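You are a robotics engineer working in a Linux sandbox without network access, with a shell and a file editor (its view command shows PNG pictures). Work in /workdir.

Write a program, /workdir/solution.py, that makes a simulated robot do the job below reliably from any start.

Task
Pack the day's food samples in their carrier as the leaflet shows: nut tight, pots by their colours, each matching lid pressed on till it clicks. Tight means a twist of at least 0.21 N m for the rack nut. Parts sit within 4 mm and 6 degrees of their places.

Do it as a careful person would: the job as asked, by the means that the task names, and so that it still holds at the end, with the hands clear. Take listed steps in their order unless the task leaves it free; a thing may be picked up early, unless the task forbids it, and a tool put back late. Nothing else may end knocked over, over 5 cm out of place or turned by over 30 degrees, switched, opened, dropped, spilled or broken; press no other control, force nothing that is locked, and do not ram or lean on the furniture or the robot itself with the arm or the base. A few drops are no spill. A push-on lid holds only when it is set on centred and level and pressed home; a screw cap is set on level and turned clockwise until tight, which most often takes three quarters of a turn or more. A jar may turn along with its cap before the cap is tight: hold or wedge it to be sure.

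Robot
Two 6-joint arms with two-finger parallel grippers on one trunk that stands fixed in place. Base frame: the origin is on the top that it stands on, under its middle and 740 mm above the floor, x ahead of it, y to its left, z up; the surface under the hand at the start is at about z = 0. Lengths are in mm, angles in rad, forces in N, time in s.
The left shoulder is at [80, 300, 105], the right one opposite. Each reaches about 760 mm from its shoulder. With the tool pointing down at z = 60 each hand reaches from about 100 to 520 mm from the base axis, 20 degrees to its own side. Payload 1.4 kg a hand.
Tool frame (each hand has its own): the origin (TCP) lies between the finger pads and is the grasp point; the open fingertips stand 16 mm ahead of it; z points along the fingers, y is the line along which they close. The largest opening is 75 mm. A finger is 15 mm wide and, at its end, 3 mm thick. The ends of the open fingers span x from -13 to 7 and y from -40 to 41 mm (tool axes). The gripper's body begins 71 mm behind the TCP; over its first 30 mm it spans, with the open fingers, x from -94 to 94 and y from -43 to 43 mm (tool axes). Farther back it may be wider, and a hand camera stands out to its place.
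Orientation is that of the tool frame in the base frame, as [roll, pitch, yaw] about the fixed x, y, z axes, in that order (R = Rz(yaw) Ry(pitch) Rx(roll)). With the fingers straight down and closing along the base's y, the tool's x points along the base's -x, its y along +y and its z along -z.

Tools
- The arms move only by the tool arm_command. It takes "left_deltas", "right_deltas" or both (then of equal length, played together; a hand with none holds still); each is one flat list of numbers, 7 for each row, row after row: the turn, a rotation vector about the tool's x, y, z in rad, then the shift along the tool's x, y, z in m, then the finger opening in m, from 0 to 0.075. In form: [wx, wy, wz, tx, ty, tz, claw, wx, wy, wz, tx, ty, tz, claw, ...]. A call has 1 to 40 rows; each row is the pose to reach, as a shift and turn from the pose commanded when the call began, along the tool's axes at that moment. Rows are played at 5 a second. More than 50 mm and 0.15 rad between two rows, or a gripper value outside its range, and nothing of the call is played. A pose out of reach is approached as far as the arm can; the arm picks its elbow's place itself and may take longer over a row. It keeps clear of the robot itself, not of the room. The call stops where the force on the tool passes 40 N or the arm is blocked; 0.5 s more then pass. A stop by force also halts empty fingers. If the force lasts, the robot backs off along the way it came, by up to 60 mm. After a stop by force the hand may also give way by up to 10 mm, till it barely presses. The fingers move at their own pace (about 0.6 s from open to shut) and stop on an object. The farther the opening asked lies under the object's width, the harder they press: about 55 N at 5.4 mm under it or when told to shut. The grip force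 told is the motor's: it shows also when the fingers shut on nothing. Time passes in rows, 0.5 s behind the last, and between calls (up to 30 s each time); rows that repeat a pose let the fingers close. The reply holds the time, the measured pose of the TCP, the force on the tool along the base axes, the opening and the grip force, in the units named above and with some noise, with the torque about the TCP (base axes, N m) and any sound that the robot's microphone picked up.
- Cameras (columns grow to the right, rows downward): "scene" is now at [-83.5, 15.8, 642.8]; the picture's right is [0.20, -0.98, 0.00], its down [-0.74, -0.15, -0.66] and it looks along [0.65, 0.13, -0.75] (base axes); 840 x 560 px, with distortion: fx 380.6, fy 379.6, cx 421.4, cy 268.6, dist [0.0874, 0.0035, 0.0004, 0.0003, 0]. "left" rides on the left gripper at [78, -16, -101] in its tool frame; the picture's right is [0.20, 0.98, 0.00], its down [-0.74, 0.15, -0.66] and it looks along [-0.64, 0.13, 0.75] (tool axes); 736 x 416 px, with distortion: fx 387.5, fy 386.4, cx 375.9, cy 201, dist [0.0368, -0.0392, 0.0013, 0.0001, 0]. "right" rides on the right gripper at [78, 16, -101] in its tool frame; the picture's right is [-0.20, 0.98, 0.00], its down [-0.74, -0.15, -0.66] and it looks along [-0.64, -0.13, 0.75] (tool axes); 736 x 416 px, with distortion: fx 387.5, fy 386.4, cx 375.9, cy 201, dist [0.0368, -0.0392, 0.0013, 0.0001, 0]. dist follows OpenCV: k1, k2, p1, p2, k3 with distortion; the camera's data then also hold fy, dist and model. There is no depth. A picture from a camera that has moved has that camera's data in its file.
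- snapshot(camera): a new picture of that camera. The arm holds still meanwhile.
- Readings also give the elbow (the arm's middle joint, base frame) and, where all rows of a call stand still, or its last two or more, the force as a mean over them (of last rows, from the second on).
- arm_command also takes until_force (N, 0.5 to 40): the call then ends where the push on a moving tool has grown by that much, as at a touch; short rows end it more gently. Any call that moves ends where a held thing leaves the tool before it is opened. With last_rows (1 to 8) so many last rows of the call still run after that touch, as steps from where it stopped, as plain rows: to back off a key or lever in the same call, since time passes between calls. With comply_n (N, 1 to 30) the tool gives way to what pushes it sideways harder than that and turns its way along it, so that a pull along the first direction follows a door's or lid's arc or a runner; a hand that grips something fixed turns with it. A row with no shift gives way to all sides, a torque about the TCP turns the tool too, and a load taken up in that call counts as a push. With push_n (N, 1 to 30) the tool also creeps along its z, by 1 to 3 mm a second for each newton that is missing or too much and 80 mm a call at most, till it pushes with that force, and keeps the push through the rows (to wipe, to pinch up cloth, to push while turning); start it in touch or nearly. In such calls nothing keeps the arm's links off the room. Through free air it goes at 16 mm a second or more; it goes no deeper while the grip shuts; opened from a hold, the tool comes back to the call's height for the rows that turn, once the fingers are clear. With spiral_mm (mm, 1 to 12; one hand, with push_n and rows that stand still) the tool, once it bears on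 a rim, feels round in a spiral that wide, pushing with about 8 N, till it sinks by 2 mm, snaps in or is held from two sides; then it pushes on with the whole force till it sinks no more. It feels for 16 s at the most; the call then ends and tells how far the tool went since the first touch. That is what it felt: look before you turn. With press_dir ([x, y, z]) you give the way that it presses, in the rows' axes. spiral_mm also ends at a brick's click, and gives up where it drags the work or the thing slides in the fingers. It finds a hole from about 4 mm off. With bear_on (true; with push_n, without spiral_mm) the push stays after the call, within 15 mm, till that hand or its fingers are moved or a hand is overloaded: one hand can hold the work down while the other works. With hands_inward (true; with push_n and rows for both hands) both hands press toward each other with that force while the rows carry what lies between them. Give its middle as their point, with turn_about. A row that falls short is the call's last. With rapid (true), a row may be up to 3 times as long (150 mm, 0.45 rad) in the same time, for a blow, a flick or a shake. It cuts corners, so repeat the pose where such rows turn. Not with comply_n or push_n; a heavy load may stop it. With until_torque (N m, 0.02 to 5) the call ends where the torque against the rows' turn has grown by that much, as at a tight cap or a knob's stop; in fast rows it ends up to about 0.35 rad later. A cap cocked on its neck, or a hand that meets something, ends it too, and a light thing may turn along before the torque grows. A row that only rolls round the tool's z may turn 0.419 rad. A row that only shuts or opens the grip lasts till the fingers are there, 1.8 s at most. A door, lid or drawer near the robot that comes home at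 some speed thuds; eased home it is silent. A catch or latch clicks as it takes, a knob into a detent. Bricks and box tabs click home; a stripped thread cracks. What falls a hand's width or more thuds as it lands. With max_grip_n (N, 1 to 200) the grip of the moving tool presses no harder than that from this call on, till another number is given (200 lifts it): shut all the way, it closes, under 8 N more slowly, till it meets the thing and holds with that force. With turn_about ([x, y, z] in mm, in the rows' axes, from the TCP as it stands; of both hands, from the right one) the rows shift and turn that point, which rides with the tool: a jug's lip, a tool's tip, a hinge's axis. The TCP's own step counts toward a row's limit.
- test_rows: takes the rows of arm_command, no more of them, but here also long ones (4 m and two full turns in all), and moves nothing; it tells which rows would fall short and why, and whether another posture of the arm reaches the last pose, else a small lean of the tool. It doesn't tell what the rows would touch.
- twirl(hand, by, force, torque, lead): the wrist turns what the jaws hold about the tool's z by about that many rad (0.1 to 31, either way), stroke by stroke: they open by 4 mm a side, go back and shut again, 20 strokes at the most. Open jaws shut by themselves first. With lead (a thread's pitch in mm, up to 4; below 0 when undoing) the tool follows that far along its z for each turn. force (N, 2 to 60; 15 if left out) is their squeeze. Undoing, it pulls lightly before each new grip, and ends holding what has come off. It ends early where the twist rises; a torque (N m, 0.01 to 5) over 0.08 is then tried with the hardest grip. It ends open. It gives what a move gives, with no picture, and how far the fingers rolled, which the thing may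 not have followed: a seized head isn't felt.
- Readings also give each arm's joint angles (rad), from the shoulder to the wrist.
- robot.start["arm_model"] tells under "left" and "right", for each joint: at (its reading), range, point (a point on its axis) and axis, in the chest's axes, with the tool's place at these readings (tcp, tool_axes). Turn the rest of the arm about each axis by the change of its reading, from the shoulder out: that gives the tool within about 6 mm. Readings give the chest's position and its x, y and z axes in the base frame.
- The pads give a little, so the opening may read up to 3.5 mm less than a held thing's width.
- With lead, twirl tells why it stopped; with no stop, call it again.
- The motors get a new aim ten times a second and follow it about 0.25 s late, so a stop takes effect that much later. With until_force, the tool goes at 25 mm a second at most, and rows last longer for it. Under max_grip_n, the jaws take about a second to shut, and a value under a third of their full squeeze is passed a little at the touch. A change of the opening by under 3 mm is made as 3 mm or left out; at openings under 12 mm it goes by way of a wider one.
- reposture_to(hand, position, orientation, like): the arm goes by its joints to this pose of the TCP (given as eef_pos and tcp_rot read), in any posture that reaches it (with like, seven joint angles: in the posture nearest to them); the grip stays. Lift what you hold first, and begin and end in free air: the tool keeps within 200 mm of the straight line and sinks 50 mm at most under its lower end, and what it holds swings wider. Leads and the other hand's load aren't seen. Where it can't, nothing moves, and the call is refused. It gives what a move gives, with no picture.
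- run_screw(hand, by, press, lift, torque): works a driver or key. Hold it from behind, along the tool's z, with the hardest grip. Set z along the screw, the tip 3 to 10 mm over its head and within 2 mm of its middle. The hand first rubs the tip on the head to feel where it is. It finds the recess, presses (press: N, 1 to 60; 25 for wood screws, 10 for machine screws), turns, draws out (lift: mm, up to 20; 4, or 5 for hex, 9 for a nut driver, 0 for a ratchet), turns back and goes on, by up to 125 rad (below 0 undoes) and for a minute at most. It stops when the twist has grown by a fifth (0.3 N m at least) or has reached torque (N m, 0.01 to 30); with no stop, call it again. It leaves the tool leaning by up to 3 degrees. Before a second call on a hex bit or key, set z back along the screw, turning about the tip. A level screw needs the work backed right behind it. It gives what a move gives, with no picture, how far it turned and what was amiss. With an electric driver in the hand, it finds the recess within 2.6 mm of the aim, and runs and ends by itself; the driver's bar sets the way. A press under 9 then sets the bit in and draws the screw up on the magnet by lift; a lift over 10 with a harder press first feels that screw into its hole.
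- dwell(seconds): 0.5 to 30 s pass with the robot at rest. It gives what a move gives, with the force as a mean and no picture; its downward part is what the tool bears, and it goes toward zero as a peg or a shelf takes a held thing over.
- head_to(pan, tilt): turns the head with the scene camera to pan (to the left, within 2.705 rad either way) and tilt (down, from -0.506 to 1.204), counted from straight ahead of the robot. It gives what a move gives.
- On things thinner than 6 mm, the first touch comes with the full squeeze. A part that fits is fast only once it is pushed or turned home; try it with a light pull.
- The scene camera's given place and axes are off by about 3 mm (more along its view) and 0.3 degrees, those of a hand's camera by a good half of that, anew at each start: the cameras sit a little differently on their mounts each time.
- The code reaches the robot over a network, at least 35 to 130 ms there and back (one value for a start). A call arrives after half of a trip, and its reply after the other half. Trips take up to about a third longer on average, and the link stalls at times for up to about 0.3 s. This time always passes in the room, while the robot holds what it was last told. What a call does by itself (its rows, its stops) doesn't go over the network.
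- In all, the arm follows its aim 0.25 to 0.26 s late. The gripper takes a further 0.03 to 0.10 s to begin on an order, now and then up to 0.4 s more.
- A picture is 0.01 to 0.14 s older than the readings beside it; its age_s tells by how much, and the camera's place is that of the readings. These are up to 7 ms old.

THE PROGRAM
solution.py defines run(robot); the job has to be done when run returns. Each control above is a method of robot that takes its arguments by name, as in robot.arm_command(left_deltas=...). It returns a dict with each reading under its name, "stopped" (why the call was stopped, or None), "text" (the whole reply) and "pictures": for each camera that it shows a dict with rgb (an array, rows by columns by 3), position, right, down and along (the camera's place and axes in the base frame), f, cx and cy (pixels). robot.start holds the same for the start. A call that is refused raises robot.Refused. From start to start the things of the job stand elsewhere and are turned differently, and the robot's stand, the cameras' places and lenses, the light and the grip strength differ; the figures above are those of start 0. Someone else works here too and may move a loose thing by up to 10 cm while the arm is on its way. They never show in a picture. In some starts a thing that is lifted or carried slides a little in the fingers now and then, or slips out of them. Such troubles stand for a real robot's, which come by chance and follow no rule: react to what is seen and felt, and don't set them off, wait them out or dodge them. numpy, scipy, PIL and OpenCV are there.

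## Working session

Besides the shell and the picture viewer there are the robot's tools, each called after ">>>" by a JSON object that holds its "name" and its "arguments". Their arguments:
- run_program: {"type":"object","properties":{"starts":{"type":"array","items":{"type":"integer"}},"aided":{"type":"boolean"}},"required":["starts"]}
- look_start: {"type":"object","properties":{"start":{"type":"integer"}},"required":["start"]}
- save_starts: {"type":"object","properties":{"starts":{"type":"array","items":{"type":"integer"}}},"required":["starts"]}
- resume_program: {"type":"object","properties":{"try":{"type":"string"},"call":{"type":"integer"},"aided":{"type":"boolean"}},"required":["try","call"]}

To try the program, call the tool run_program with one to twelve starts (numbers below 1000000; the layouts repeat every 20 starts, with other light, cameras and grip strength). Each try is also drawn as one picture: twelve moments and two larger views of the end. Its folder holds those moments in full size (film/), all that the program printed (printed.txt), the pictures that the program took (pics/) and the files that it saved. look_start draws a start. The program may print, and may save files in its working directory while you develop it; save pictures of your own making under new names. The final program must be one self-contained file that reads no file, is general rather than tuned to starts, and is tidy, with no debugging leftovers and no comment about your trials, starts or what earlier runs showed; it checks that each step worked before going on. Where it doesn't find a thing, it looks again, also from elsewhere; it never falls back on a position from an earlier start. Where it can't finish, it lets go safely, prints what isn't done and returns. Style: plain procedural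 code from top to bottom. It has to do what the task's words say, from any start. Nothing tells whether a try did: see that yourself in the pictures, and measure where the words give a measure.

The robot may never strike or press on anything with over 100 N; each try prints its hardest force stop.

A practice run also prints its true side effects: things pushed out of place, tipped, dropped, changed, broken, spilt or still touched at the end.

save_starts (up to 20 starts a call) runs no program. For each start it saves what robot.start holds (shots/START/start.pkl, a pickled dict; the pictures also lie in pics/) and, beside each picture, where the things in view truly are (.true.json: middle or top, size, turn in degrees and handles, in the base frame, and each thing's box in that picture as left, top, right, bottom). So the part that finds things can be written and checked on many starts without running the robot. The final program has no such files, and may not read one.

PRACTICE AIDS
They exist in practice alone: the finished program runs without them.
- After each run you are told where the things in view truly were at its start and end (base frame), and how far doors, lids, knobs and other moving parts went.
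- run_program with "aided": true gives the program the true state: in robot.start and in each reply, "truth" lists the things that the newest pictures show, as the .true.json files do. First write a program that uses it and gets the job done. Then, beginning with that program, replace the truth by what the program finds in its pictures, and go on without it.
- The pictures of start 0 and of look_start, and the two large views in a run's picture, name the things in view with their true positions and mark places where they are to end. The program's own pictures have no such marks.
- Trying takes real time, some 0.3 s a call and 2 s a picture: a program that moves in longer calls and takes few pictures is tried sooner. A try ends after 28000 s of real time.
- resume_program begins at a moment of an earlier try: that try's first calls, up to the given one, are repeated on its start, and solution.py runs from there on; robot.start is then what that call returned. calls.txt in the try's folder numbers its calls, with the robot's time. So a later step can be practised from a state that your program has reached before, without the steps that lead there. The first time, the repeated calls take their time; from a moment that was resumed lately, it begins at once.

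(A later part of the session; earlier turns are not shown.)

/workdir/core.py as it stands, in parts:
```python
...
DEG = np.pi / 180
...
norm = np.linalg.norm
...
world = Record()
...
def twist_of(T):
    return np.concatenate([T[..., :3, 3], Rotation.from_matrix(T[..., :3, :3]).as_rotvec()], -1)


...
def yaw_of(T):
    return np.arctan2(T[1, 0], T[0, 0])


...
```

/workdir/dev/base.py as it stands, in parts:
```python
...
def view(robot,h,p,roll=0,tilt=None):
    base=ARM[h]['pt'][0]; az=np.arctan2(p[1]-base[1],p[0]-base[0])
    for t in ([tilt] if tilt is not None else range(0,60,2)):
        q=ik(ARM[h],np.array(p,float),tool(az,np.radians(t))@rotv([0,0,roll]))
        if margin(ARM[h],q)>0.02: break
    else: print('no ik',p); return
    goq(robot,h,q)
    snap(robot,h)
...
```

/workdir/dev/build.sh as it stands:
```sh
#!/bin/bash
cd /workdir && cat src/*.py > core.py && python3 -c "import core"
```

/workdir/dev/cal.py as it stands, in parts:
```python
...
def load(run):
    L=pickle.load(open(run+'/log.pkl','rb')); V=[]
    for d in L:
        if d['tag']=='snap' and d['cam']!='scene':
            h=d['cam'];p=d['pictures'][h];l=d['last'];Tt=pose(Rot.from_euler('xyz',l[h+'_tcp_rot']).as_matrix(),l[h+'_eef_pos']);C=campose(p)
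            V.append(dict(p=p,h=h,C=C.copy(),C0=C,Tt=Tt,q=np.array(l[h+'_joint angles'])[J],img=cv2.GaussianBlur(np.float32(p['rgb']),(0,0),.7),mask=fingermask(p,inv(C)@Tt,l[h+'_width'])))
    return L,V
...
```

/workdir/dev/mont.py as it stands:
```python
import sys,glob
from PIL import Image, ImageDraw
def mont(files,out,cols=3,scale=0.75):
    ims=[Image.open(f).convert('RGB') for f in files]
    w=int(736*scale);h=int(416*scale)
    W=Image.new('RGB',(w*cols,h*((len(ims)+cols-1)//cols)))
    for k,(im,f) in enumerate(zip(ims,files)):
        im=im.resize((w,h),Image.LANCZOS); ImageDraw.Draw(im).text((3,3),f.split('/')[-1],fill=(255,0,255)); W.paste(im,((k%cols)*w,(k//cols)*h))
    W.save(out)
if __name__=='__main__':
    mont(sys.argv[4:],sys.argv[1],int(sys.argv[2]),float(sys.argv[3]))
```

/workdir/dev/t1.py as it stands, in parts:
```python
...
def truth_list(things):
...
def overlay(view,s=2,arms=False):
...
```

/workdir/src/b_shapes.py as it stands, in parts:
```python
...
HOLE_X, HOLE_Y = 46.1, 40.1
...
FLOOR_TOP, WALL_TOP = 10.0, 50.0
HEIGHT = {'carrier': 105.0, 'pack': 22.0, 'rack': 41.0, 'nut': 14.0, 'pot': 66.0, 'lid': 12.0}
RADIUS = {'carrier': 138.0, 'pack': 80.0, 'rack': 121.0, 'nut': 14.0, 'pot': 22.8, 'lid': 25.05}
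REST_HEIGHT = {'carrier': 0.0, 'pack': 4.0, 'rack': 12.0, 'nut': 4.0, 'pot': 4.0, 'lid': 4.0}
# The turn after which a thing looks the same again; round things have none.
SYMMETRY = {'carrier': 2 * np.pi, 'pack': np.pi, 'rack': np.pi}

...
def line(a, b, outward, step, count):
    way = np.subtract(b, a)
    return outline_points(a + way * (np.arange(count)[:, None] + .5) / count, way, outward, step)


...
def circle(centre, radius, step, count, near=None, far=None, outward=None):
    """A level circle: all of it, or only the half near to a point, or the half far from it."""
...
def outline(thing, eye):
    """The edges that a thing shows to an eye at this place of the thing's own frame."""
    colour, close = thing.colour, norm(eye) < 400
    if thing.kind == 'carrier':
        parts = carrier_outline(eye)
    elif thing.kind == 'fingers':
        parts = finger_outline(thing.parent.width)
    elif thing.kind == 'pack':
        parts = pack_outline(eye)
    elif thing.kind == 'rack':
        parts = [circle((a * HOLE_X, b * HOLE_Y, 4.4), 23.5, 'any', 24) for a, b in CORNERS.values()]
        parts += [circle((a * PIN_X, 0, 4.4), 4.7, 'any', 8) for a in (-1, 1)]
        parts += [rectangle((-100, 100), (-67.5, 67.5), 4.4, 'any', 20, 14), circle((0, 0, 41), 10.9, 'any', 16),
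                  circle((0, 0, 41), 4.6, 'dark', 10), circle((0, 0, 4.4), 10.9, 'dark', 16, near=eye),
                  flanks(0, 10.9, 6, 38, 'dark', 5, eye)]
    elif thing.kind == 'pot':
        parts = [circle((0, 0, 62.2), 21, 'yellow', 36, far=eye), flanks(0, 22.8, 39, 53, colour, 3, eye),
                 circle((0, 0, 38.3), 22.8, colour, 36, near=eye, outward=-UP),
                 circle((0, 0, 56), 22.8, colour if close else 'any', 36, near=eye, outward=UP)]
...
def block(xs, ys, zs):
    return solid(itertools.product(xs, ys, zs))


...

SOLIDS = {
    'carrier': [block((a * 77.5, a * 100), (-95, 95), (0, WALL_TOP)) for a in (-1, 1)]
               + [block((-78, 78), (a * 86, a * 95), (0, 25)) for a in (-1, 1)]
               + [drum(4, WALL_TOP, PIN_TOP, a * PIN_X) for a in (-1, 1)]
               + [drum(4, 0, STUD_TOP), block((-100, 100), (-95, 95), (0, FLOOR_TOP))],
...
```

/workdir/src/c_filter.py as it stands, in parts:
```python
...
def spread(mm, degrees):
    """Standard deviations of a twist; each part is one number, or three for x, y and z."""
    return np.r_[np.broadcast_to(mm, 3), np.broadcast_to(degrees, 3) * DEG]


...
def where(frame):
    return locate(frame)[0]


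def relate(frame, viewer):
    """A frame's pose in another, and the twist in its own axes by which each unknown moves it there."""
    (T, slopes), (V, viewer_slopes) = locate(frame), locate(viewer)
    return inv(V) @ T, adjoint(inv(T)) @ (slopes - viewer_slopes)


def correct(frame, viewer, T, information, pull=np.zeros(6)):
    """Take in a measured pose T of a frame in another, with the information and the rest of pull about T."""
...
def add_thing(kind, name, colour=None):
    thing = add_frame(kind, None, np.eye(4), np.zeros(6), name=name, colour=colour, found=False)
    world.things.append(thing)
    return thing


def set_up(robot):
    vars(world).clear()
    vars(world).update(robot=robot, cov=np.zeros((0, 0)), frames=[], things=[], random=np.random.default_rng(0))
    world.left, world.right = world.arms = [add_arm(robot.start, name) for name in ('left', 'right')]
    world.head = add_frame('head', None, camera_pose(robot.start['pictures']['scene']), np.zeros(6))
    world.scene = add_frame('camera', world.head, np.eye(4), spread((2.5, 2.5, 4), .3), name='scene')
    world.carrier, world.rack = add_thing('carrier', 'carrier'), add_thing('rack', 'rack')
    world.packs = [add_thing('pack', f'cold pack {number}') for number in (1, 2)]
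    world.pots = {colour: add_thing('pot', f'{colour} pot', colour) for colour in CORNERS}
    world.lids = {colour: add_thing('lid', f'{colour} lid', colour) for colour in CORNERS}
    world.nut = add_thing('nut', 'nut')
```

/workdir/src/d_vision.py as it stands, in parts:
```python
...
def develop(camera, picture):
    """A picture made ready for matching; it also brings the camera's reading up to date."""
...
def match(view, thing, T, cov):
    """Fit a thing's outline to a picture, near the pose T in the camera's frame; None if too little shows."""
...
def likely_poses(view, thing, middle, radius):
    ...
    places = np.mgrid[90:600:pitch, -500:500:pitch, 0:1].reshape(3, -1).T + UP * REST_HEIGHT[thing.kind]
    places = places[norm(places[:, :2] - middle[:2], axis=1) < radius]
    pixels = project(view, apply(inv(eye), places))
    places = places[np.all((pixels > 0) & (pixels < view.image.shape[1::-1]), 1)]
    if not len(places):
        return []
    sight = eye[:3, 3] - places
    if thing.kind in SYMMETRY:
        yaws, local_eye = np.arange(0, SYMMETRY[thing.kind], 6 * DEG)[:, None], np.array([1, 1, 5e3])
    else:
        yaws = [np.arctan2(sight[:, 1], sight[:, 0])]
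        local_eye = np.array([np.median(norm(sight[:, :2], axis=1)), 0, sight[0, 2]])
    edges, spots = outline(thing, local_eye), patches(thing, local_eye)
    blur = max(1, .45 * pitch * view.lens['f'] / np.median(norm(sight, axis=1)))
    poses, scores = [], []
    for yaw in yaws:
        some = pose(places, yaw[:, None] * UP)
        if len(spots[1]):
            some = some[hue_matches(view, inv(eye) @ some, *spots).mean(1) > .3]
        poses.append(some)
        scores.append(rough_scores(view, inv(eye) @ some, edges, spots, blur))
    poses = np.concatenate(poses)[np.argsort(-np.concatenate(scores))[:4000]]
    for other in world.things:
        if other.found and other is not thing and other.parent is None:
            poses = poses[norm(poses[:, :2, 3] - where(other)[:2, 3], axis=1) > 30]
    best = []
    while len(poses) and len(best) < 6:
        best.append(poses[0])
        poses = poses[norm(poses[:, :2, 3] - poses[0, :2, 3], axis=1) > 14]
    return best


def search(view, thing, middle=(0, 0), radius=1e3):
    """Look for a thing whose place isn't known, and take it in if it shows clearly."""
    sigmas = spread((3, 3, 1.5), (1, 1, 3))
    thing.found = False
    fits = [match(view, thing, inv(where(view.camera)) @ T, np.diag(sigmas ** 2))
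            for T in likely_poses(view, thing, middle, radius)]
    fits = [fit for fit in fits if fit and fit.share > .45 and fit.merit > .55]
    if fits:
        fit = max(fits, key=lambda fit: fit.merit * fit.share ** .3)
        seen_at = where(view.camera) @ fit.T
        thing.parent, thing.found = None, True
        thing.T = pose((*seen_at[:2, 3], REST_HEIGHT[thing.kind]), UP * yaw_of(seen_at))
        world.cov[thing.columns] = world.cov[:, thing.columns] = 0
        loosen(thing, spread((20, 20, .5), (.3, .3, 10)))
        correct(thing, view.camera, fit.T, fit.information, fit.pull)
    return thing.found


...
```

```bash
cd /workdir && cat > dev/layouts.py <<'E'
import json,glob,numpy as np
def things(k):
    out={};n=0
    for f in sorted(glob.glob(f'/workdir/shots/{k}/pics/*.true.json')):
        for x in json.load(open(f))['things']: out[x['name'],tuple(x['centre'])]=x
    return list(out.values())
if __name__=='__main__':
  for k in range(20):
    t=things(k);tr={x['name']:x for x in t};m={}
    a=tr.get('sample pot tray')
    if a:
      c,s=np.cos(np.radians(a['yaw'])),np.sin(np.radians(a['yaw']));R=np.array([[c,s],[-s,c]])
      for x in t:
        kind='lid' if x['name'].endswith('lid') else 'pot' if x['name'].endswith('sample pot') else 'nut' if x['name']=='rack nut' else None
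        if kind:
            d=np.abs(R@(np.array(x['centre'][:2])-a['centre'][:2]));m[kind]=min(m.get(kind,999),round((np.array(a['size'][:2])/2-d).min()))
    print(k,len([x for x in t if any(w in x['name'] for w in('pot','pack','rack','carrier')) and 'tray' not in x['name']]),a and (a['centre'][:2],a['yaw']),m,'|',tr['cold pack tray']['centre'][:2] if 'cold pack tray' in tr else None,'carrier',tr['sample carrier']['centre'][:2],tr['sample carrier']['yaw'],[ (x['name'],x['centre']) for x in t if not any(w in x['name'] for w in('pot','pack','rack','carrier'))])
E
python3 dev/layouts.py
```

```text
0 13 ([358.0, -189.0], -92.0) {'pot': 39, 'nut': 21, 'lid': 39} | [365.0, 305.0] carrier [282.0, 60.0] -82.0 [('red napkin', [323.0, -445.0, 25.0])]
1 13 ([305.0, -220.0], -88.0) {'pot': 39, 'nut': 46, 'lid': 31} | [283.0, 271.0] carrier [279.0, 32.0] -84.0 [('teal t-shirt', [407.0, 509.0, 48.0])]
2 13 None {} | [358.0, 362.0] carrier [363.0, 102.0] -3.0 [('red napkin', [323.0, -395.0, 25.0]), ('cane basket', [295.0, -378.0, 20.0])]
3 13 ([314.0, -230.0], -96.0) {'pot': 40, 'nut': 35, 'lid': 37} | [315.0, 252.0] carrier [235.0, 13.0] 0.0 [('teal t-shirt', [407.0, 509.0, 48.0])]
4 13 ([357.0, -236.0], -87.0) {'pot': 40, 'nut': 16, 'lid': 41} | [365.0, 262.0] carrier [324.0, 18.0] 82.0 [('teal t-shirt', [457.0, 509.0, 48.0])]
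5 13 ([315.0, -230.0], -90.0) {'pot': 40, 'nut': 35, 'lid': 40} | [298.0, 259.0] carrier [258.0, 10.0] -96.0 [('teal t-shirt', [407.0, 509.0, 48.0])]
6 13 ([312.0, -222.0], -87.0) {'pot': 39, 'nut': 35, 'lid': 29} | [315.0, 270.0] carrier [298.0, 24.0] 170.0 [('teal t-shirt', [407.0, 509.0, 48.0])]
7 13 ([349.0, -278.0], -90.0) {'pot': 39, 'nut': 18, 'lid': 31} | [341.0, 219.0] carrier [338.0, -22.0] -10.0 [('teal t-shirt', [457.0, 459.0, 48.0])]
8 13 ([315.0, -230.0], -90.0) {'pot': 40, 'nut': 35, 'lid': 30} | [315.0, 270.0] carrier [268.0, 24.0] -102.0 [('teal t-shirt', [407.0, 509.0, 48.0])]
9 13 ([315.0, -230.0], -90.0) {'pot': 40, 'nut': 17, 'lid': 36} | [307.0, 249.0] carrier [276.0, 4.0] -86.0 [('teal t-shirt', [407.0, 509.0, 48.0])]
10 13 ([315.0, -230.0], -90.0) {'pot': 40, 'nut': 23, 'lid': 40} | [315.0, 270.0] carrier [245.0, 7.0] -87.0 [('teal t-shirt', [407.0, 509.0, 48.0])]
11 13 None {} | [360.0, 372.0] carrier [299.0, 122.0] 89.0 [('red napkin', [323.0, -395.0, 25.0]), ('cane basket', [295.0, -378.0, 20.0])]
12 13 None {} | [356.0, 367.0] carrier [327.0, 125.0] -90.0 [('red napkin', [323.0, -395.0, 25.0]), ('cane basket', [295.0, -378.0, 20.0])]
13 12 ([265.0, -280.0], -90.0) {'pot': 40, 'nut': 35, 'lid': 28} | [265.0, 220.0] carrier [263.0, -19.0] 98.0 [('teal t-shirt', [357.0, 459.0, 48.0]), ('laundry basket', [380.0, 467.0, 43.0])]
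14 13 ([315.0, -234.0], -94.0) {'pot': 40, 'nut': 34, 'lid': 29} | [315.0, 270.0] carrier [303.0, 17.0] -97.0 [('teal t-shirt', [407.0, 509.0, 48.0])]
15 13 ([351.0, -220.0], -85.0) {'pot': 39, 'nut': 35, 'lid': 40} | [343.0, 272.0] carrier [381.0, 19.0] -178.0 [('teal t-shirt', [457.0, 509.0, 48.0])]
16 13 ([315.0, -230.0], -90.0) {'pot': 40, 'nut': 35, 'lid': 28} | [315.0, 270.0] carrier [233.0, 27.0] -95.0 [('teal t-shirt', [407.0, 509.0, 48.0])]
17 13 ([307.0, -229.0], -89.0) {'pot': 39, 'nut': 36, 'lid': 29} | [296.0, 260.0] carrier [263.0, 18.0] -91.0 [('teal t-shirt', [407.0, 509.0, 48.0])]
18 13 ([315.0, -230.0], -90.0) {'pot': 40, 'nut': 23, 'lid': 36} | [315.0, 270.0] carrier [269.0, 25.0] -83.0 [('teal t-shirt', [407.0, 509.0, 48.0])]
19 13 ([265.0, -280.0], -90.0) {'pot': 40, 'nut': 35, 'lid': 40} | [265.0, 220.0] carrier [255.0, -27.0] -160.0 [('teal t-shirt', [357.0, 459.0, 48.0])]
```

```bash
cd /workdir && python3 dev/mont.py v/m.png 2 1 runs/007_start0/pics/039_right.png runs/007_start0/pics/036_right.png runs/007_start0/pics/017_left.png shots/4/pics/000_right.png
```

```text
(no output)
```

View /workdir/v/m.png

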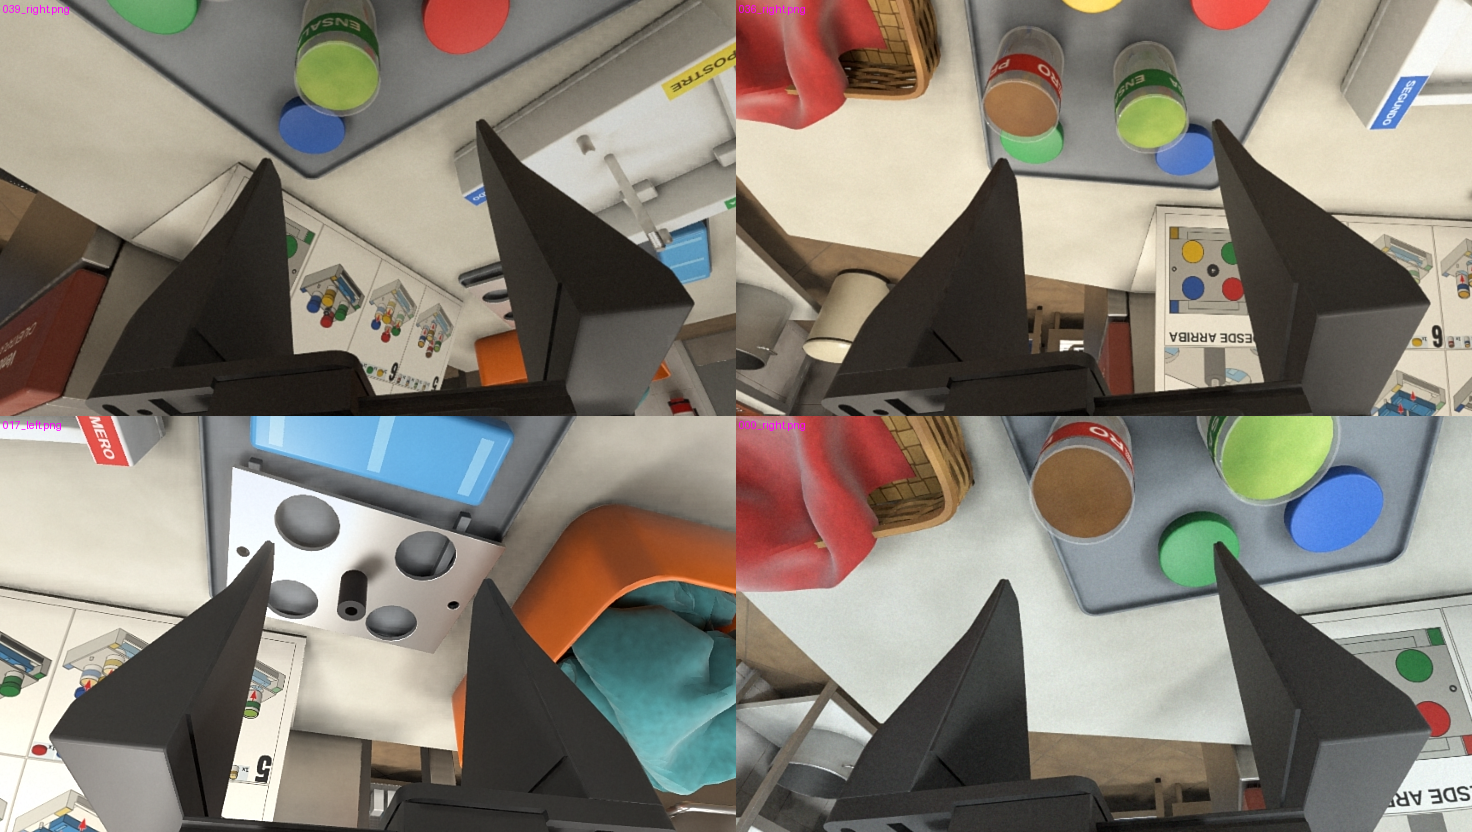

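View /workdir/runs/007_start0/pics/006_scene.png

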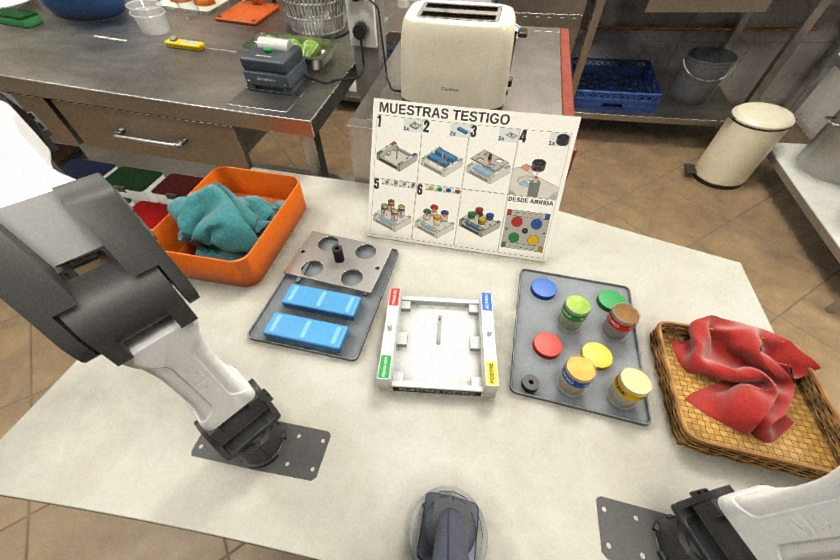

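```bash
cd /workdir && python3 - <<'E'
p='/workdir/src/b_shapes.py';s=open(p).read()
s=s.replace('''HEIGHT = {'carrier': 105.0, 'pack': 22.0, 'rack': 41.0, 'nut': 14.0, 'pot': 66.0, 'lid': 12.0}
RADIUS = {'carrier': 138.0, 'pack': 80.0, 'rack': 121.0, 'nut': 14.0, 'pot': 22.8, 'lid': 25.05}
REST_HEIGHT = {'carrier': 0.0, 'pack': 4.0, 'rack': 12.0, 'nut': 4.0, 'pot': 4.0, 'lid': 4.0}
''','''HALF_WIDTH = {'tray': 110.0, 'carrier': 95.0, 'pack': 25.0, 'rack': 67.5, 'nut': 14.0, 'pot': 22.8, 'lid': 25.05}
REST_HEIGHT = {'tray': 0.0, 'carrier': 0.0, 'pack': 4.0, 'rack': 12.0, 'nut': 4.0, 'pot': 4.0, 'lid': 4.0}
''')
s=s.replace("SYMMETRY = {'carrier'","SYMMETRY = {'tray': np.pi, 'carrier'")
s=s.replace('''    elif thing.kind == 'rack':
        parts = [circle((a * HOLE_X''','''    elif thing.kind == 'tray':
        parts = [line((a * 110, -130, z), (a * 110, 130, z), (a, 0, 0), 'dark', 24)
                 for a in (-1, 1) for z in [2 if a * eye[0] > 110 else 9]]
        parts += [line((-95, a * 145, z), (95, a * 145, z), (0, a, 0), 'dark', 18)
                  for a in (-1, 1) for z in [2 if a * eye[1] > 145 else 9]]
    elif thing.kind == 'rack':
        parts = [circle((a * HOLE_X''')
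s=s.replace('''SOLIDS = {
''','''SOLIDS = {
    'tray': [block((a * 106, a * 110), (-145, 145), (0, 10)) for a in (-1, 1)]
            + [block((-110, 110), (a * 141, a * 145), (0, 10)) for a in (-1, 1)],
''')
open(p,'w').write(s)
p='/workdir/src/c_filter.py';s=open(p).read()
s=s.replace('''    world.carrier, world.rack = add''','''    world.trays = [add_thing('tray', f'tray {number}') for number in (1, 2)]
    world.carrier, world.rack = add''')
open(p,'w').write(s)
p='/workdir/src/d_vision.py';s=open(p).read()
s=s.replace('''        if other.found and other is not thing and other.parent is None:
            poses = poses[norm(poses[:, :2, 3] - where(other)[:2, 3], axis=1) > 30]
''','''        if other.found and other is not thing and other.parent is None and (other.kind == 'tray') == (thing.kind == 'tray'):
            apart = norm(poses[:, :2, 3] - where(other)[:2, 3], axis=1)
            poses = poses[apart > .75 * (HALF_WIDTH[thing.kind] + HALF_WIDTH[other.kind])]
''')
s=s.replace('''    thing.found = False
    fits = [''','''    fits = [''')
s=s.replace('''        correct(thing, view.camera, fit.T, fit.information, fit.pull)
    return thing.found
''','''        correct(thing, view.camera, fit.T, fit.information, fit.pull)
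    return bool(fits)
''')
open(p,'w').write(s)
E
cat > dev/t6.py <<'E'
import sys; sys.path.insert(0,'dev')
from t1 import *
import layouts
for k in map(int,sys.argv[1:]):
    s=pickle.load(open(f'shots/{k}/start.pkl','rb'));set_up(Record(start=s))
    v=develop(world.scene,s['pictures']['scene'])
    tr=[(x['centre'][:2],x['yaw']) for x in layouts.things(k) if 'tray' in x['name']]
    t0=time.time();out=[]
    for th in world.trays:
        ok=search(v,th);T=where(th)
        f=match(v,th,relate(th,v.camera)[0],np.diag(spread(1,.3)**2)) if ok else None
        out.append((ok,T[:2,3].round(),round(yaw_of(T)/DEG),f and (round(f.merit,2),round(f.share,2))))
    print(k,out,tr,'%.1f'%(time.time()-t0),twist_of(world.scene.T))
E
dev/build.sh; export OMP_NUM_THREADS=1; (python3 dev/t6.py 0 1 2 3 4 5 6 7 8 9 > /tmp/a.txt &  python3 dev/t6.py 10 11 12 13 14 15 16 17 18 19 >/tmp/b.txt; wait); cat /tmp/a.txt /tmp/b.txt
```

```text
0 [(True, array([173., 310.]), 89, (np.float64(0.69), np.float64(0.76))), (True, array([298.,  26.]), 9, (np.float64(0.58), np.float64(1.0)))] [([365.0, 305.0], -92.0), ([358.0, -189.0], -92.0)] 18.1 [-0.09 -0.56 -2.16  0.02  0.   -0.  ]
1 [(True, array([328., 312.]), 0, (np.float64(0.86), np.float64(0.69))), (False, array([0., 0.]), 0, None)] [([283.0, 271.0], -90.0), ([305.0, -220.0], -88.0)] 17.7 [ 0.03 -0.78 -3.61  0.01 -0.    0.  ]
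2 [(False, array([0., 0.]), 0, None), (False, array([0., 0.]), 0, None)] [([358.0, 362.0], -83.0)] 16.7 [0. 0. 0. 0. 0. 0.]
3 [(True, array([350., 277.]), 176, (np.float64(0.73), np.float64(0.85))), (True, array([ 305., -224.]), 84, (np.float64(0.86), np.float64(1.0)))] [([315.0, 252.0], -94.0), ([314.0, -230.0], -96.0)] 17.1 [ 0.07  0.11  1.6  -0.01 -0.    0.  ]
4 [(True, array([ 359., -238.]), 93, (np.float64(0.89), np.float64(0.98))), (True, array([365., 258.]), 92, (np.float64(0.88), np.float64(0.92)))] [([365.0, 262.0], -89.0), ([357.0, -236.0], -87.0)] 19.4 [ 0.   -0.05 -0.21  0.   -0.    0.  ]
5 [(True, array([ 317., -223.]), 90, (np.float64(0.93), np.float64(1.0))), (True, array([296., 263.]), 87, (np.float64(0.99), np.float64(0.83)))] [([298.0, 259.0], -94.0), ([315.0, -230.0], -90.0)] 16.0 [-0.03 -0.62 -1.92  0.    0.   -0.  ]
6 [(True, array([309., 270.]), 90, (np.float64(0.72), np.float64(0.86))), (False, array([0., 0.]), 0, None)] [([315.0, 270.0], -90.0), ([312.0, -222.0], -87.0)] 19.1 [-0.01  0.13  0.51 -0.    0.   -0.  ]
7 [(True, array([336., 218.]), 91, (np.float64(0.83), np.float64(0.99))), (False, array([0., 0.]), 0, None)] [([349.0, -278.0], -90.0), ([341.0, 219.0], -89.0)] 15.8 [-0.03  0.58  2.31  0.    0.   -0.  ]
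8 [(True, array([314., 265.]), 90, (np.float64(0.92), np.float64(0.87))), (False, array([0., 0.]), 0, None)] [([315.0, 270.0], -90.0), ([315.0, -230.0], -90.0)] 18.8 [ 0.01  0.02  0.17 -0.   -0.    0.  ]
9 [(True, array([308., 246.]), 87, (np.float64(1.0), np.float64(0.9))), (True, array([ 318., -231.]), 90, (np.float64(0.89), np.float64(0.98)))] [([307.0, 249.0], -93.0), ([315.0, -230.0], -90.0)] 16.2 [ 0.03 -0.01 -0.11 -0.   -0.    0.  ]
10 [(True, array([ 318., -230.]), 90, (np.float64(0.9), np.float64(0.98))), (True, array([317., 268.]), 90, (np.float64(0.86), np.float64(0.88)))] [([315.0, 270.0], -90.0), ([315.0, -230.0], -90.0)] 17.6 [ 0.01  0.39  1.95 -0.01 -0.    0.  ]
11 [(False, array([0., 0.]), 0, None), (False, array([0., 0.]), 0, None)] [([360.0, 372.0], -88.0)] 17.9 [0. 0. 0. 0. 0. 0.]
12 [(True, array([330.,  83.]), 1, (np.float64(0.7), np.float64(1.0))), (True, array([ 327., -158.]), 0, (np.float64(0.63), np.float64(0.96)))] [([356.0, 367.0], -91.0)] 17.3 [ 0.02  0.15 -0.16  0.01 -0.    0.  ]
13 [(True, array([265., 220.]), 90, (np.float64(0.91), np.float64(0.92))), (True, array([531.,  38.]), 1, (np.float64(0.55), np.float64(0.95)))] [([265.0, -280.0], -90.0), ([265.0, 220.0], -90.0)] 17.7 [ 0.03  0.07 -0.18  0.   -0.    0.  ]
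14 [(True, array([343., 297.]), 1, (np.float64(0.58), np.float64(0.79))), (True, array([ 313., -233.]), 86, (np.float64(0.9), np.float64(0.98)))] [([315.0, 270.0], -90.0), ([315.0, -234.0], -94.0)] 18.8 [-0.01  1.17  5.26 -0.01  0.   -0.  ]
15 [(True, array([ 339., -214.]), 95, (np.float64(0.83), np.float64(1.0))), (True, array([337., 280.]), 92, (np.float64(0.94), np.float64(0.86)))] [([343.0, 272.0], -88.0), ([351.0, -220.0], -85.0)] 17.0 [ 0.05 -0.98 -2.66 -0.   -0.    0.  ]
16 [(True, array([ 312., -229.]), 90, (np.float64(0.9), np.float64(0.98))), (True, array([306., 270.]), 90, (np.float64(0.76), np.float64(0.86)))] [([315.0, 270.0], -90.0), ([315.0, -230.0], -90.0)] 19.1 [ 0.    0.27  1.12 -0.   -0.    0.  ]
17 [(True, array([326., 286.]), 175, (np.float64(0.69), np.float64(0.8))), (True, array([ 292., -224.]), 91, (np.float64(0.86), np.float64(0.95)))] [([296.0, 260.0], -94.0), ([307.0, -229.0], -89.0)] 16.6 [ 0.02 -0.02  0.61 -0.01 -0.    0.  ]
18 [(True, array([346., 307.]), 1, (np.float64(0.71), np.float64(0.74))), (True, array([ 318., -226.]), 90, (np.float64(0.89), np.float64(1.0)))] [([315.0, 270.0], -90.0), ([315.0, -230.0], -90.0)] 17.4 [-0.    0.85  2.94 -0.   -0.    0.  ]
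19 [(True, array([267., 215.]), 90, (np.float64(0.87), np.float64(0.93))), (True, array([ 300., -321.]), -1, (np.float64(0.73), np.float64(0.65)))] [([265.0, -280.0], -90.0), ([265.0, 220.0], -90.0)] 16.1 [-0.05 -0.24 -1.29  0.    0.   -0.  ]
```

```bash
cd /workdir && python3 - <<'E'
p='/workdir/src/c_filter.py';s=open(p).read()
s=s.replace('''    world.trays = [add_thing('tray', f'tray {number}') for number in (1, 2)]
''','')
s=s.replace('''    world.nut = add_thing('nut', 'nut')
''','''    world.nut, world.tray = add_thing('nut', 'nut'), add_thing('tray', 'pot tray')
''')
open(p,'w').write(s)
p='/workdir/src/d_vision.py';s=open(p).read()
s=s.replace("yaws, local_eye = np.arange(0, SYMMETRY[thing.kind], 6 * DEG)[:, None], np.array([1, 1, 5e3])",
"yaws = np.arange(0, SYMMETRY[thing.kind], (2 if thing.kind == 'tray' else 6) * DEG)[:, None]\n        local_eye = np.array([1, 1, 5e3])")
s=s.replace('''        if other.found and other is not thing and other.parent is None and (other.kind == 'tray') == (thing.kind == 'tray'):''','''        if other.found and other is not thing and other.parent is None and 'tray' not in (thing.kind, other.kind):''')
open(p,'w').write(s)
E
cat > dev/t6.py <<'E'
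import sys; sys.path.insert(0,'dev')
from t1 import *
import layouts
for k in map(int,sys.argv[1:]):
    s=pickle.load(open(f'shots/{k}/start.pkl','rb'));set_up(Record(start=s))
    v=develop(world.scene,s['pictures']['scene'])
    for th,T in truth_list(layouts.things(k)):
        th.T=T;th.found=True
    tr=[(x['centre'][:2],x['yaw']) for x in layouts.things(k) if 'pot tray' in x['name']]
    t0=time.time();out=[]
    mid=np.mean([t.T[:2,3] for t in world.things if t.kind in('pot','lid','nut') and t.found],0)
    for th in [world.tray]:
        ok=search(v,th,mid,70);T=where(th)
        f=match(v,th,relate(th,v.camera)[0],np.diag(spread(1,.3)**2)) if ok else None
        out.append((ok,T[:2,3].round(),round(yaw_of(T)/DEG),f and (round(float(f.merit),2),round(float(f.share),2))))
    print(k,mid.round(),out,tr,'%.1f'%(time.time()-t0),twist_of(world.scene.T)[:3])
    if k in(0,2): cv2.imwrite(f'v/o{k}.png',overlay(v,3)[600:1500,1300:2300,::-1])
E
dev/build.sh; export OMP_NUM_THREADS=1; (python3 dev/t6.py 0 1 2 3 4 5 6 7 8 9 > /tmp/a.txt &  python3 dev/t6.py 10 11 12 13 14 15 16 17 18 19 >/tmp/b.txt; wait); cat /tmp/a.txt /tmp/b.txt
```

```text
0 [ 339. -193.] [(True, array([ 359., -190.]), 88, (0.99, 0.9))] [([358.0, -189.0], -92.0)] 0.5 [-0.01 -0.12 -0.37]
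1 [ 295. -220.] [(True, array([ 305., -216.]), 92, (0.99, 0.86))] [([305.0, -220.0], -88.0)] 0.5 [-0.    0.03  0.04]
2 [ 336. -136.] [(True, array([ 365., -134.]), 88, (0.81, 0.93))] [] 0.5 [-0.01  0.39  0.84]
3 [ 299. -226.] [(True, array([ 318., -228.]), 83, (0.95, 0.9))] [([314.0, -230.0], -96.0)] 0.5 [ 0.03 -0.01  0.11]
4 [ 339. -233.] [(True, array([ 359., -238.]), 93, (0.99, 0.87))] [([357.0, -236.0], -87.0)] 0.5 [ 0.   -0.07 -0.22]
5 [ 298. -234.] [(True, array([ 317., -223.]), 90, (1.0, 0.88))] [([315.0, -230.0], -90.0)] 0.5 [-0.03 -0.67 -2.17]
6 [ 297. -230.] [(True, array([ 313., -221.]), 93, (1.0, 0.86))] [([312.0, -222.0], -87.0)] 0.7 [-0.    0.15  0.55]
7 [ 331. -278.] [(True, array([ 348., -269.]), 89, (0.81, 0.8))] [([349.0, -278.0], -90.0)] 0.7 [0.11 0.53 2.45]
8 [ 300. -236.] [(True, array([ 273., -199.]), -1, (0.58, 0.6))] [([315.0, -230.0], -90.0)] 0.7 [ 0. -0. -0.]
9 [ 299. -235.] [(True, array([ 319., -215.]), 90, (0.76, 0.7))] [([315.0, -230.0], -90.0)] 0.8 [ 0.01 -0.2  -0.72]
10 [ 297. -237.] [(True, array([ 318., -230.]), 90, (0.99, 0.88))] [([315.0, -230.0], -90.0)] 0.5 [0.04 0.72 2.96]
11 [ 330. -126.] [(True, array([ 347., -117.]), 92, (0.94, 0.92))] [] 0.5 [0.02 0.18 0.7 ]
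12 [ 344. -127.] [(True, array([323., -92.]), 180, (0.76, 0.61))] [] 0.5 [-0.01 -0.16 -0.5 ]
13 [ 260. -274.] [(True, array([ 266., -279.]), 90, (1.0, 0.68))] [([265.0, -280.0], -90.0)] 0.5 [-0.   -0.17 -0.85]
14 [ 301. -231.] [(True, array([ 314., -231.]), 86, (0.97, 0.85))] [([315.0, -234.0], -94.0)] 0.5 [0.06 0.75 3.35]
15 [ 334. -226.] [(True, array([ 339., -214.]), 95, (0.92, 0.86))] [([351.0, -220.0], -85.0)] 0.5 [-0.05 -0.36 -0.8 ]
16 [ 300. -235.] [(True, array([ 313., -229.]), 90, (1.0, 0.82))] [([315.0, -230.0], -90.0)] 0.5 [0.01 0.27 1.  ]
17 [ 292. -228.] [(True, array([ 306., -229.]), 91, (1.0, 0.85))] [([307.0, -229.0], -89.0)] 0.7 [0.   0.05 0.08]
18 [ 298. -232.] [(True, array([ 319., -226.]), 90, (0.99, 0.88))] [([315.0, -230.0], -90.0)] 0.8 [0.03 0.33 1.23]
19 [ 248. -284.] [(True, array([ 264., -285.]), 90, (0.98, 0.68))] [([265.0, -280.0], -90.0)] 0.7 [-0.01 -0.03 -0.21]
```

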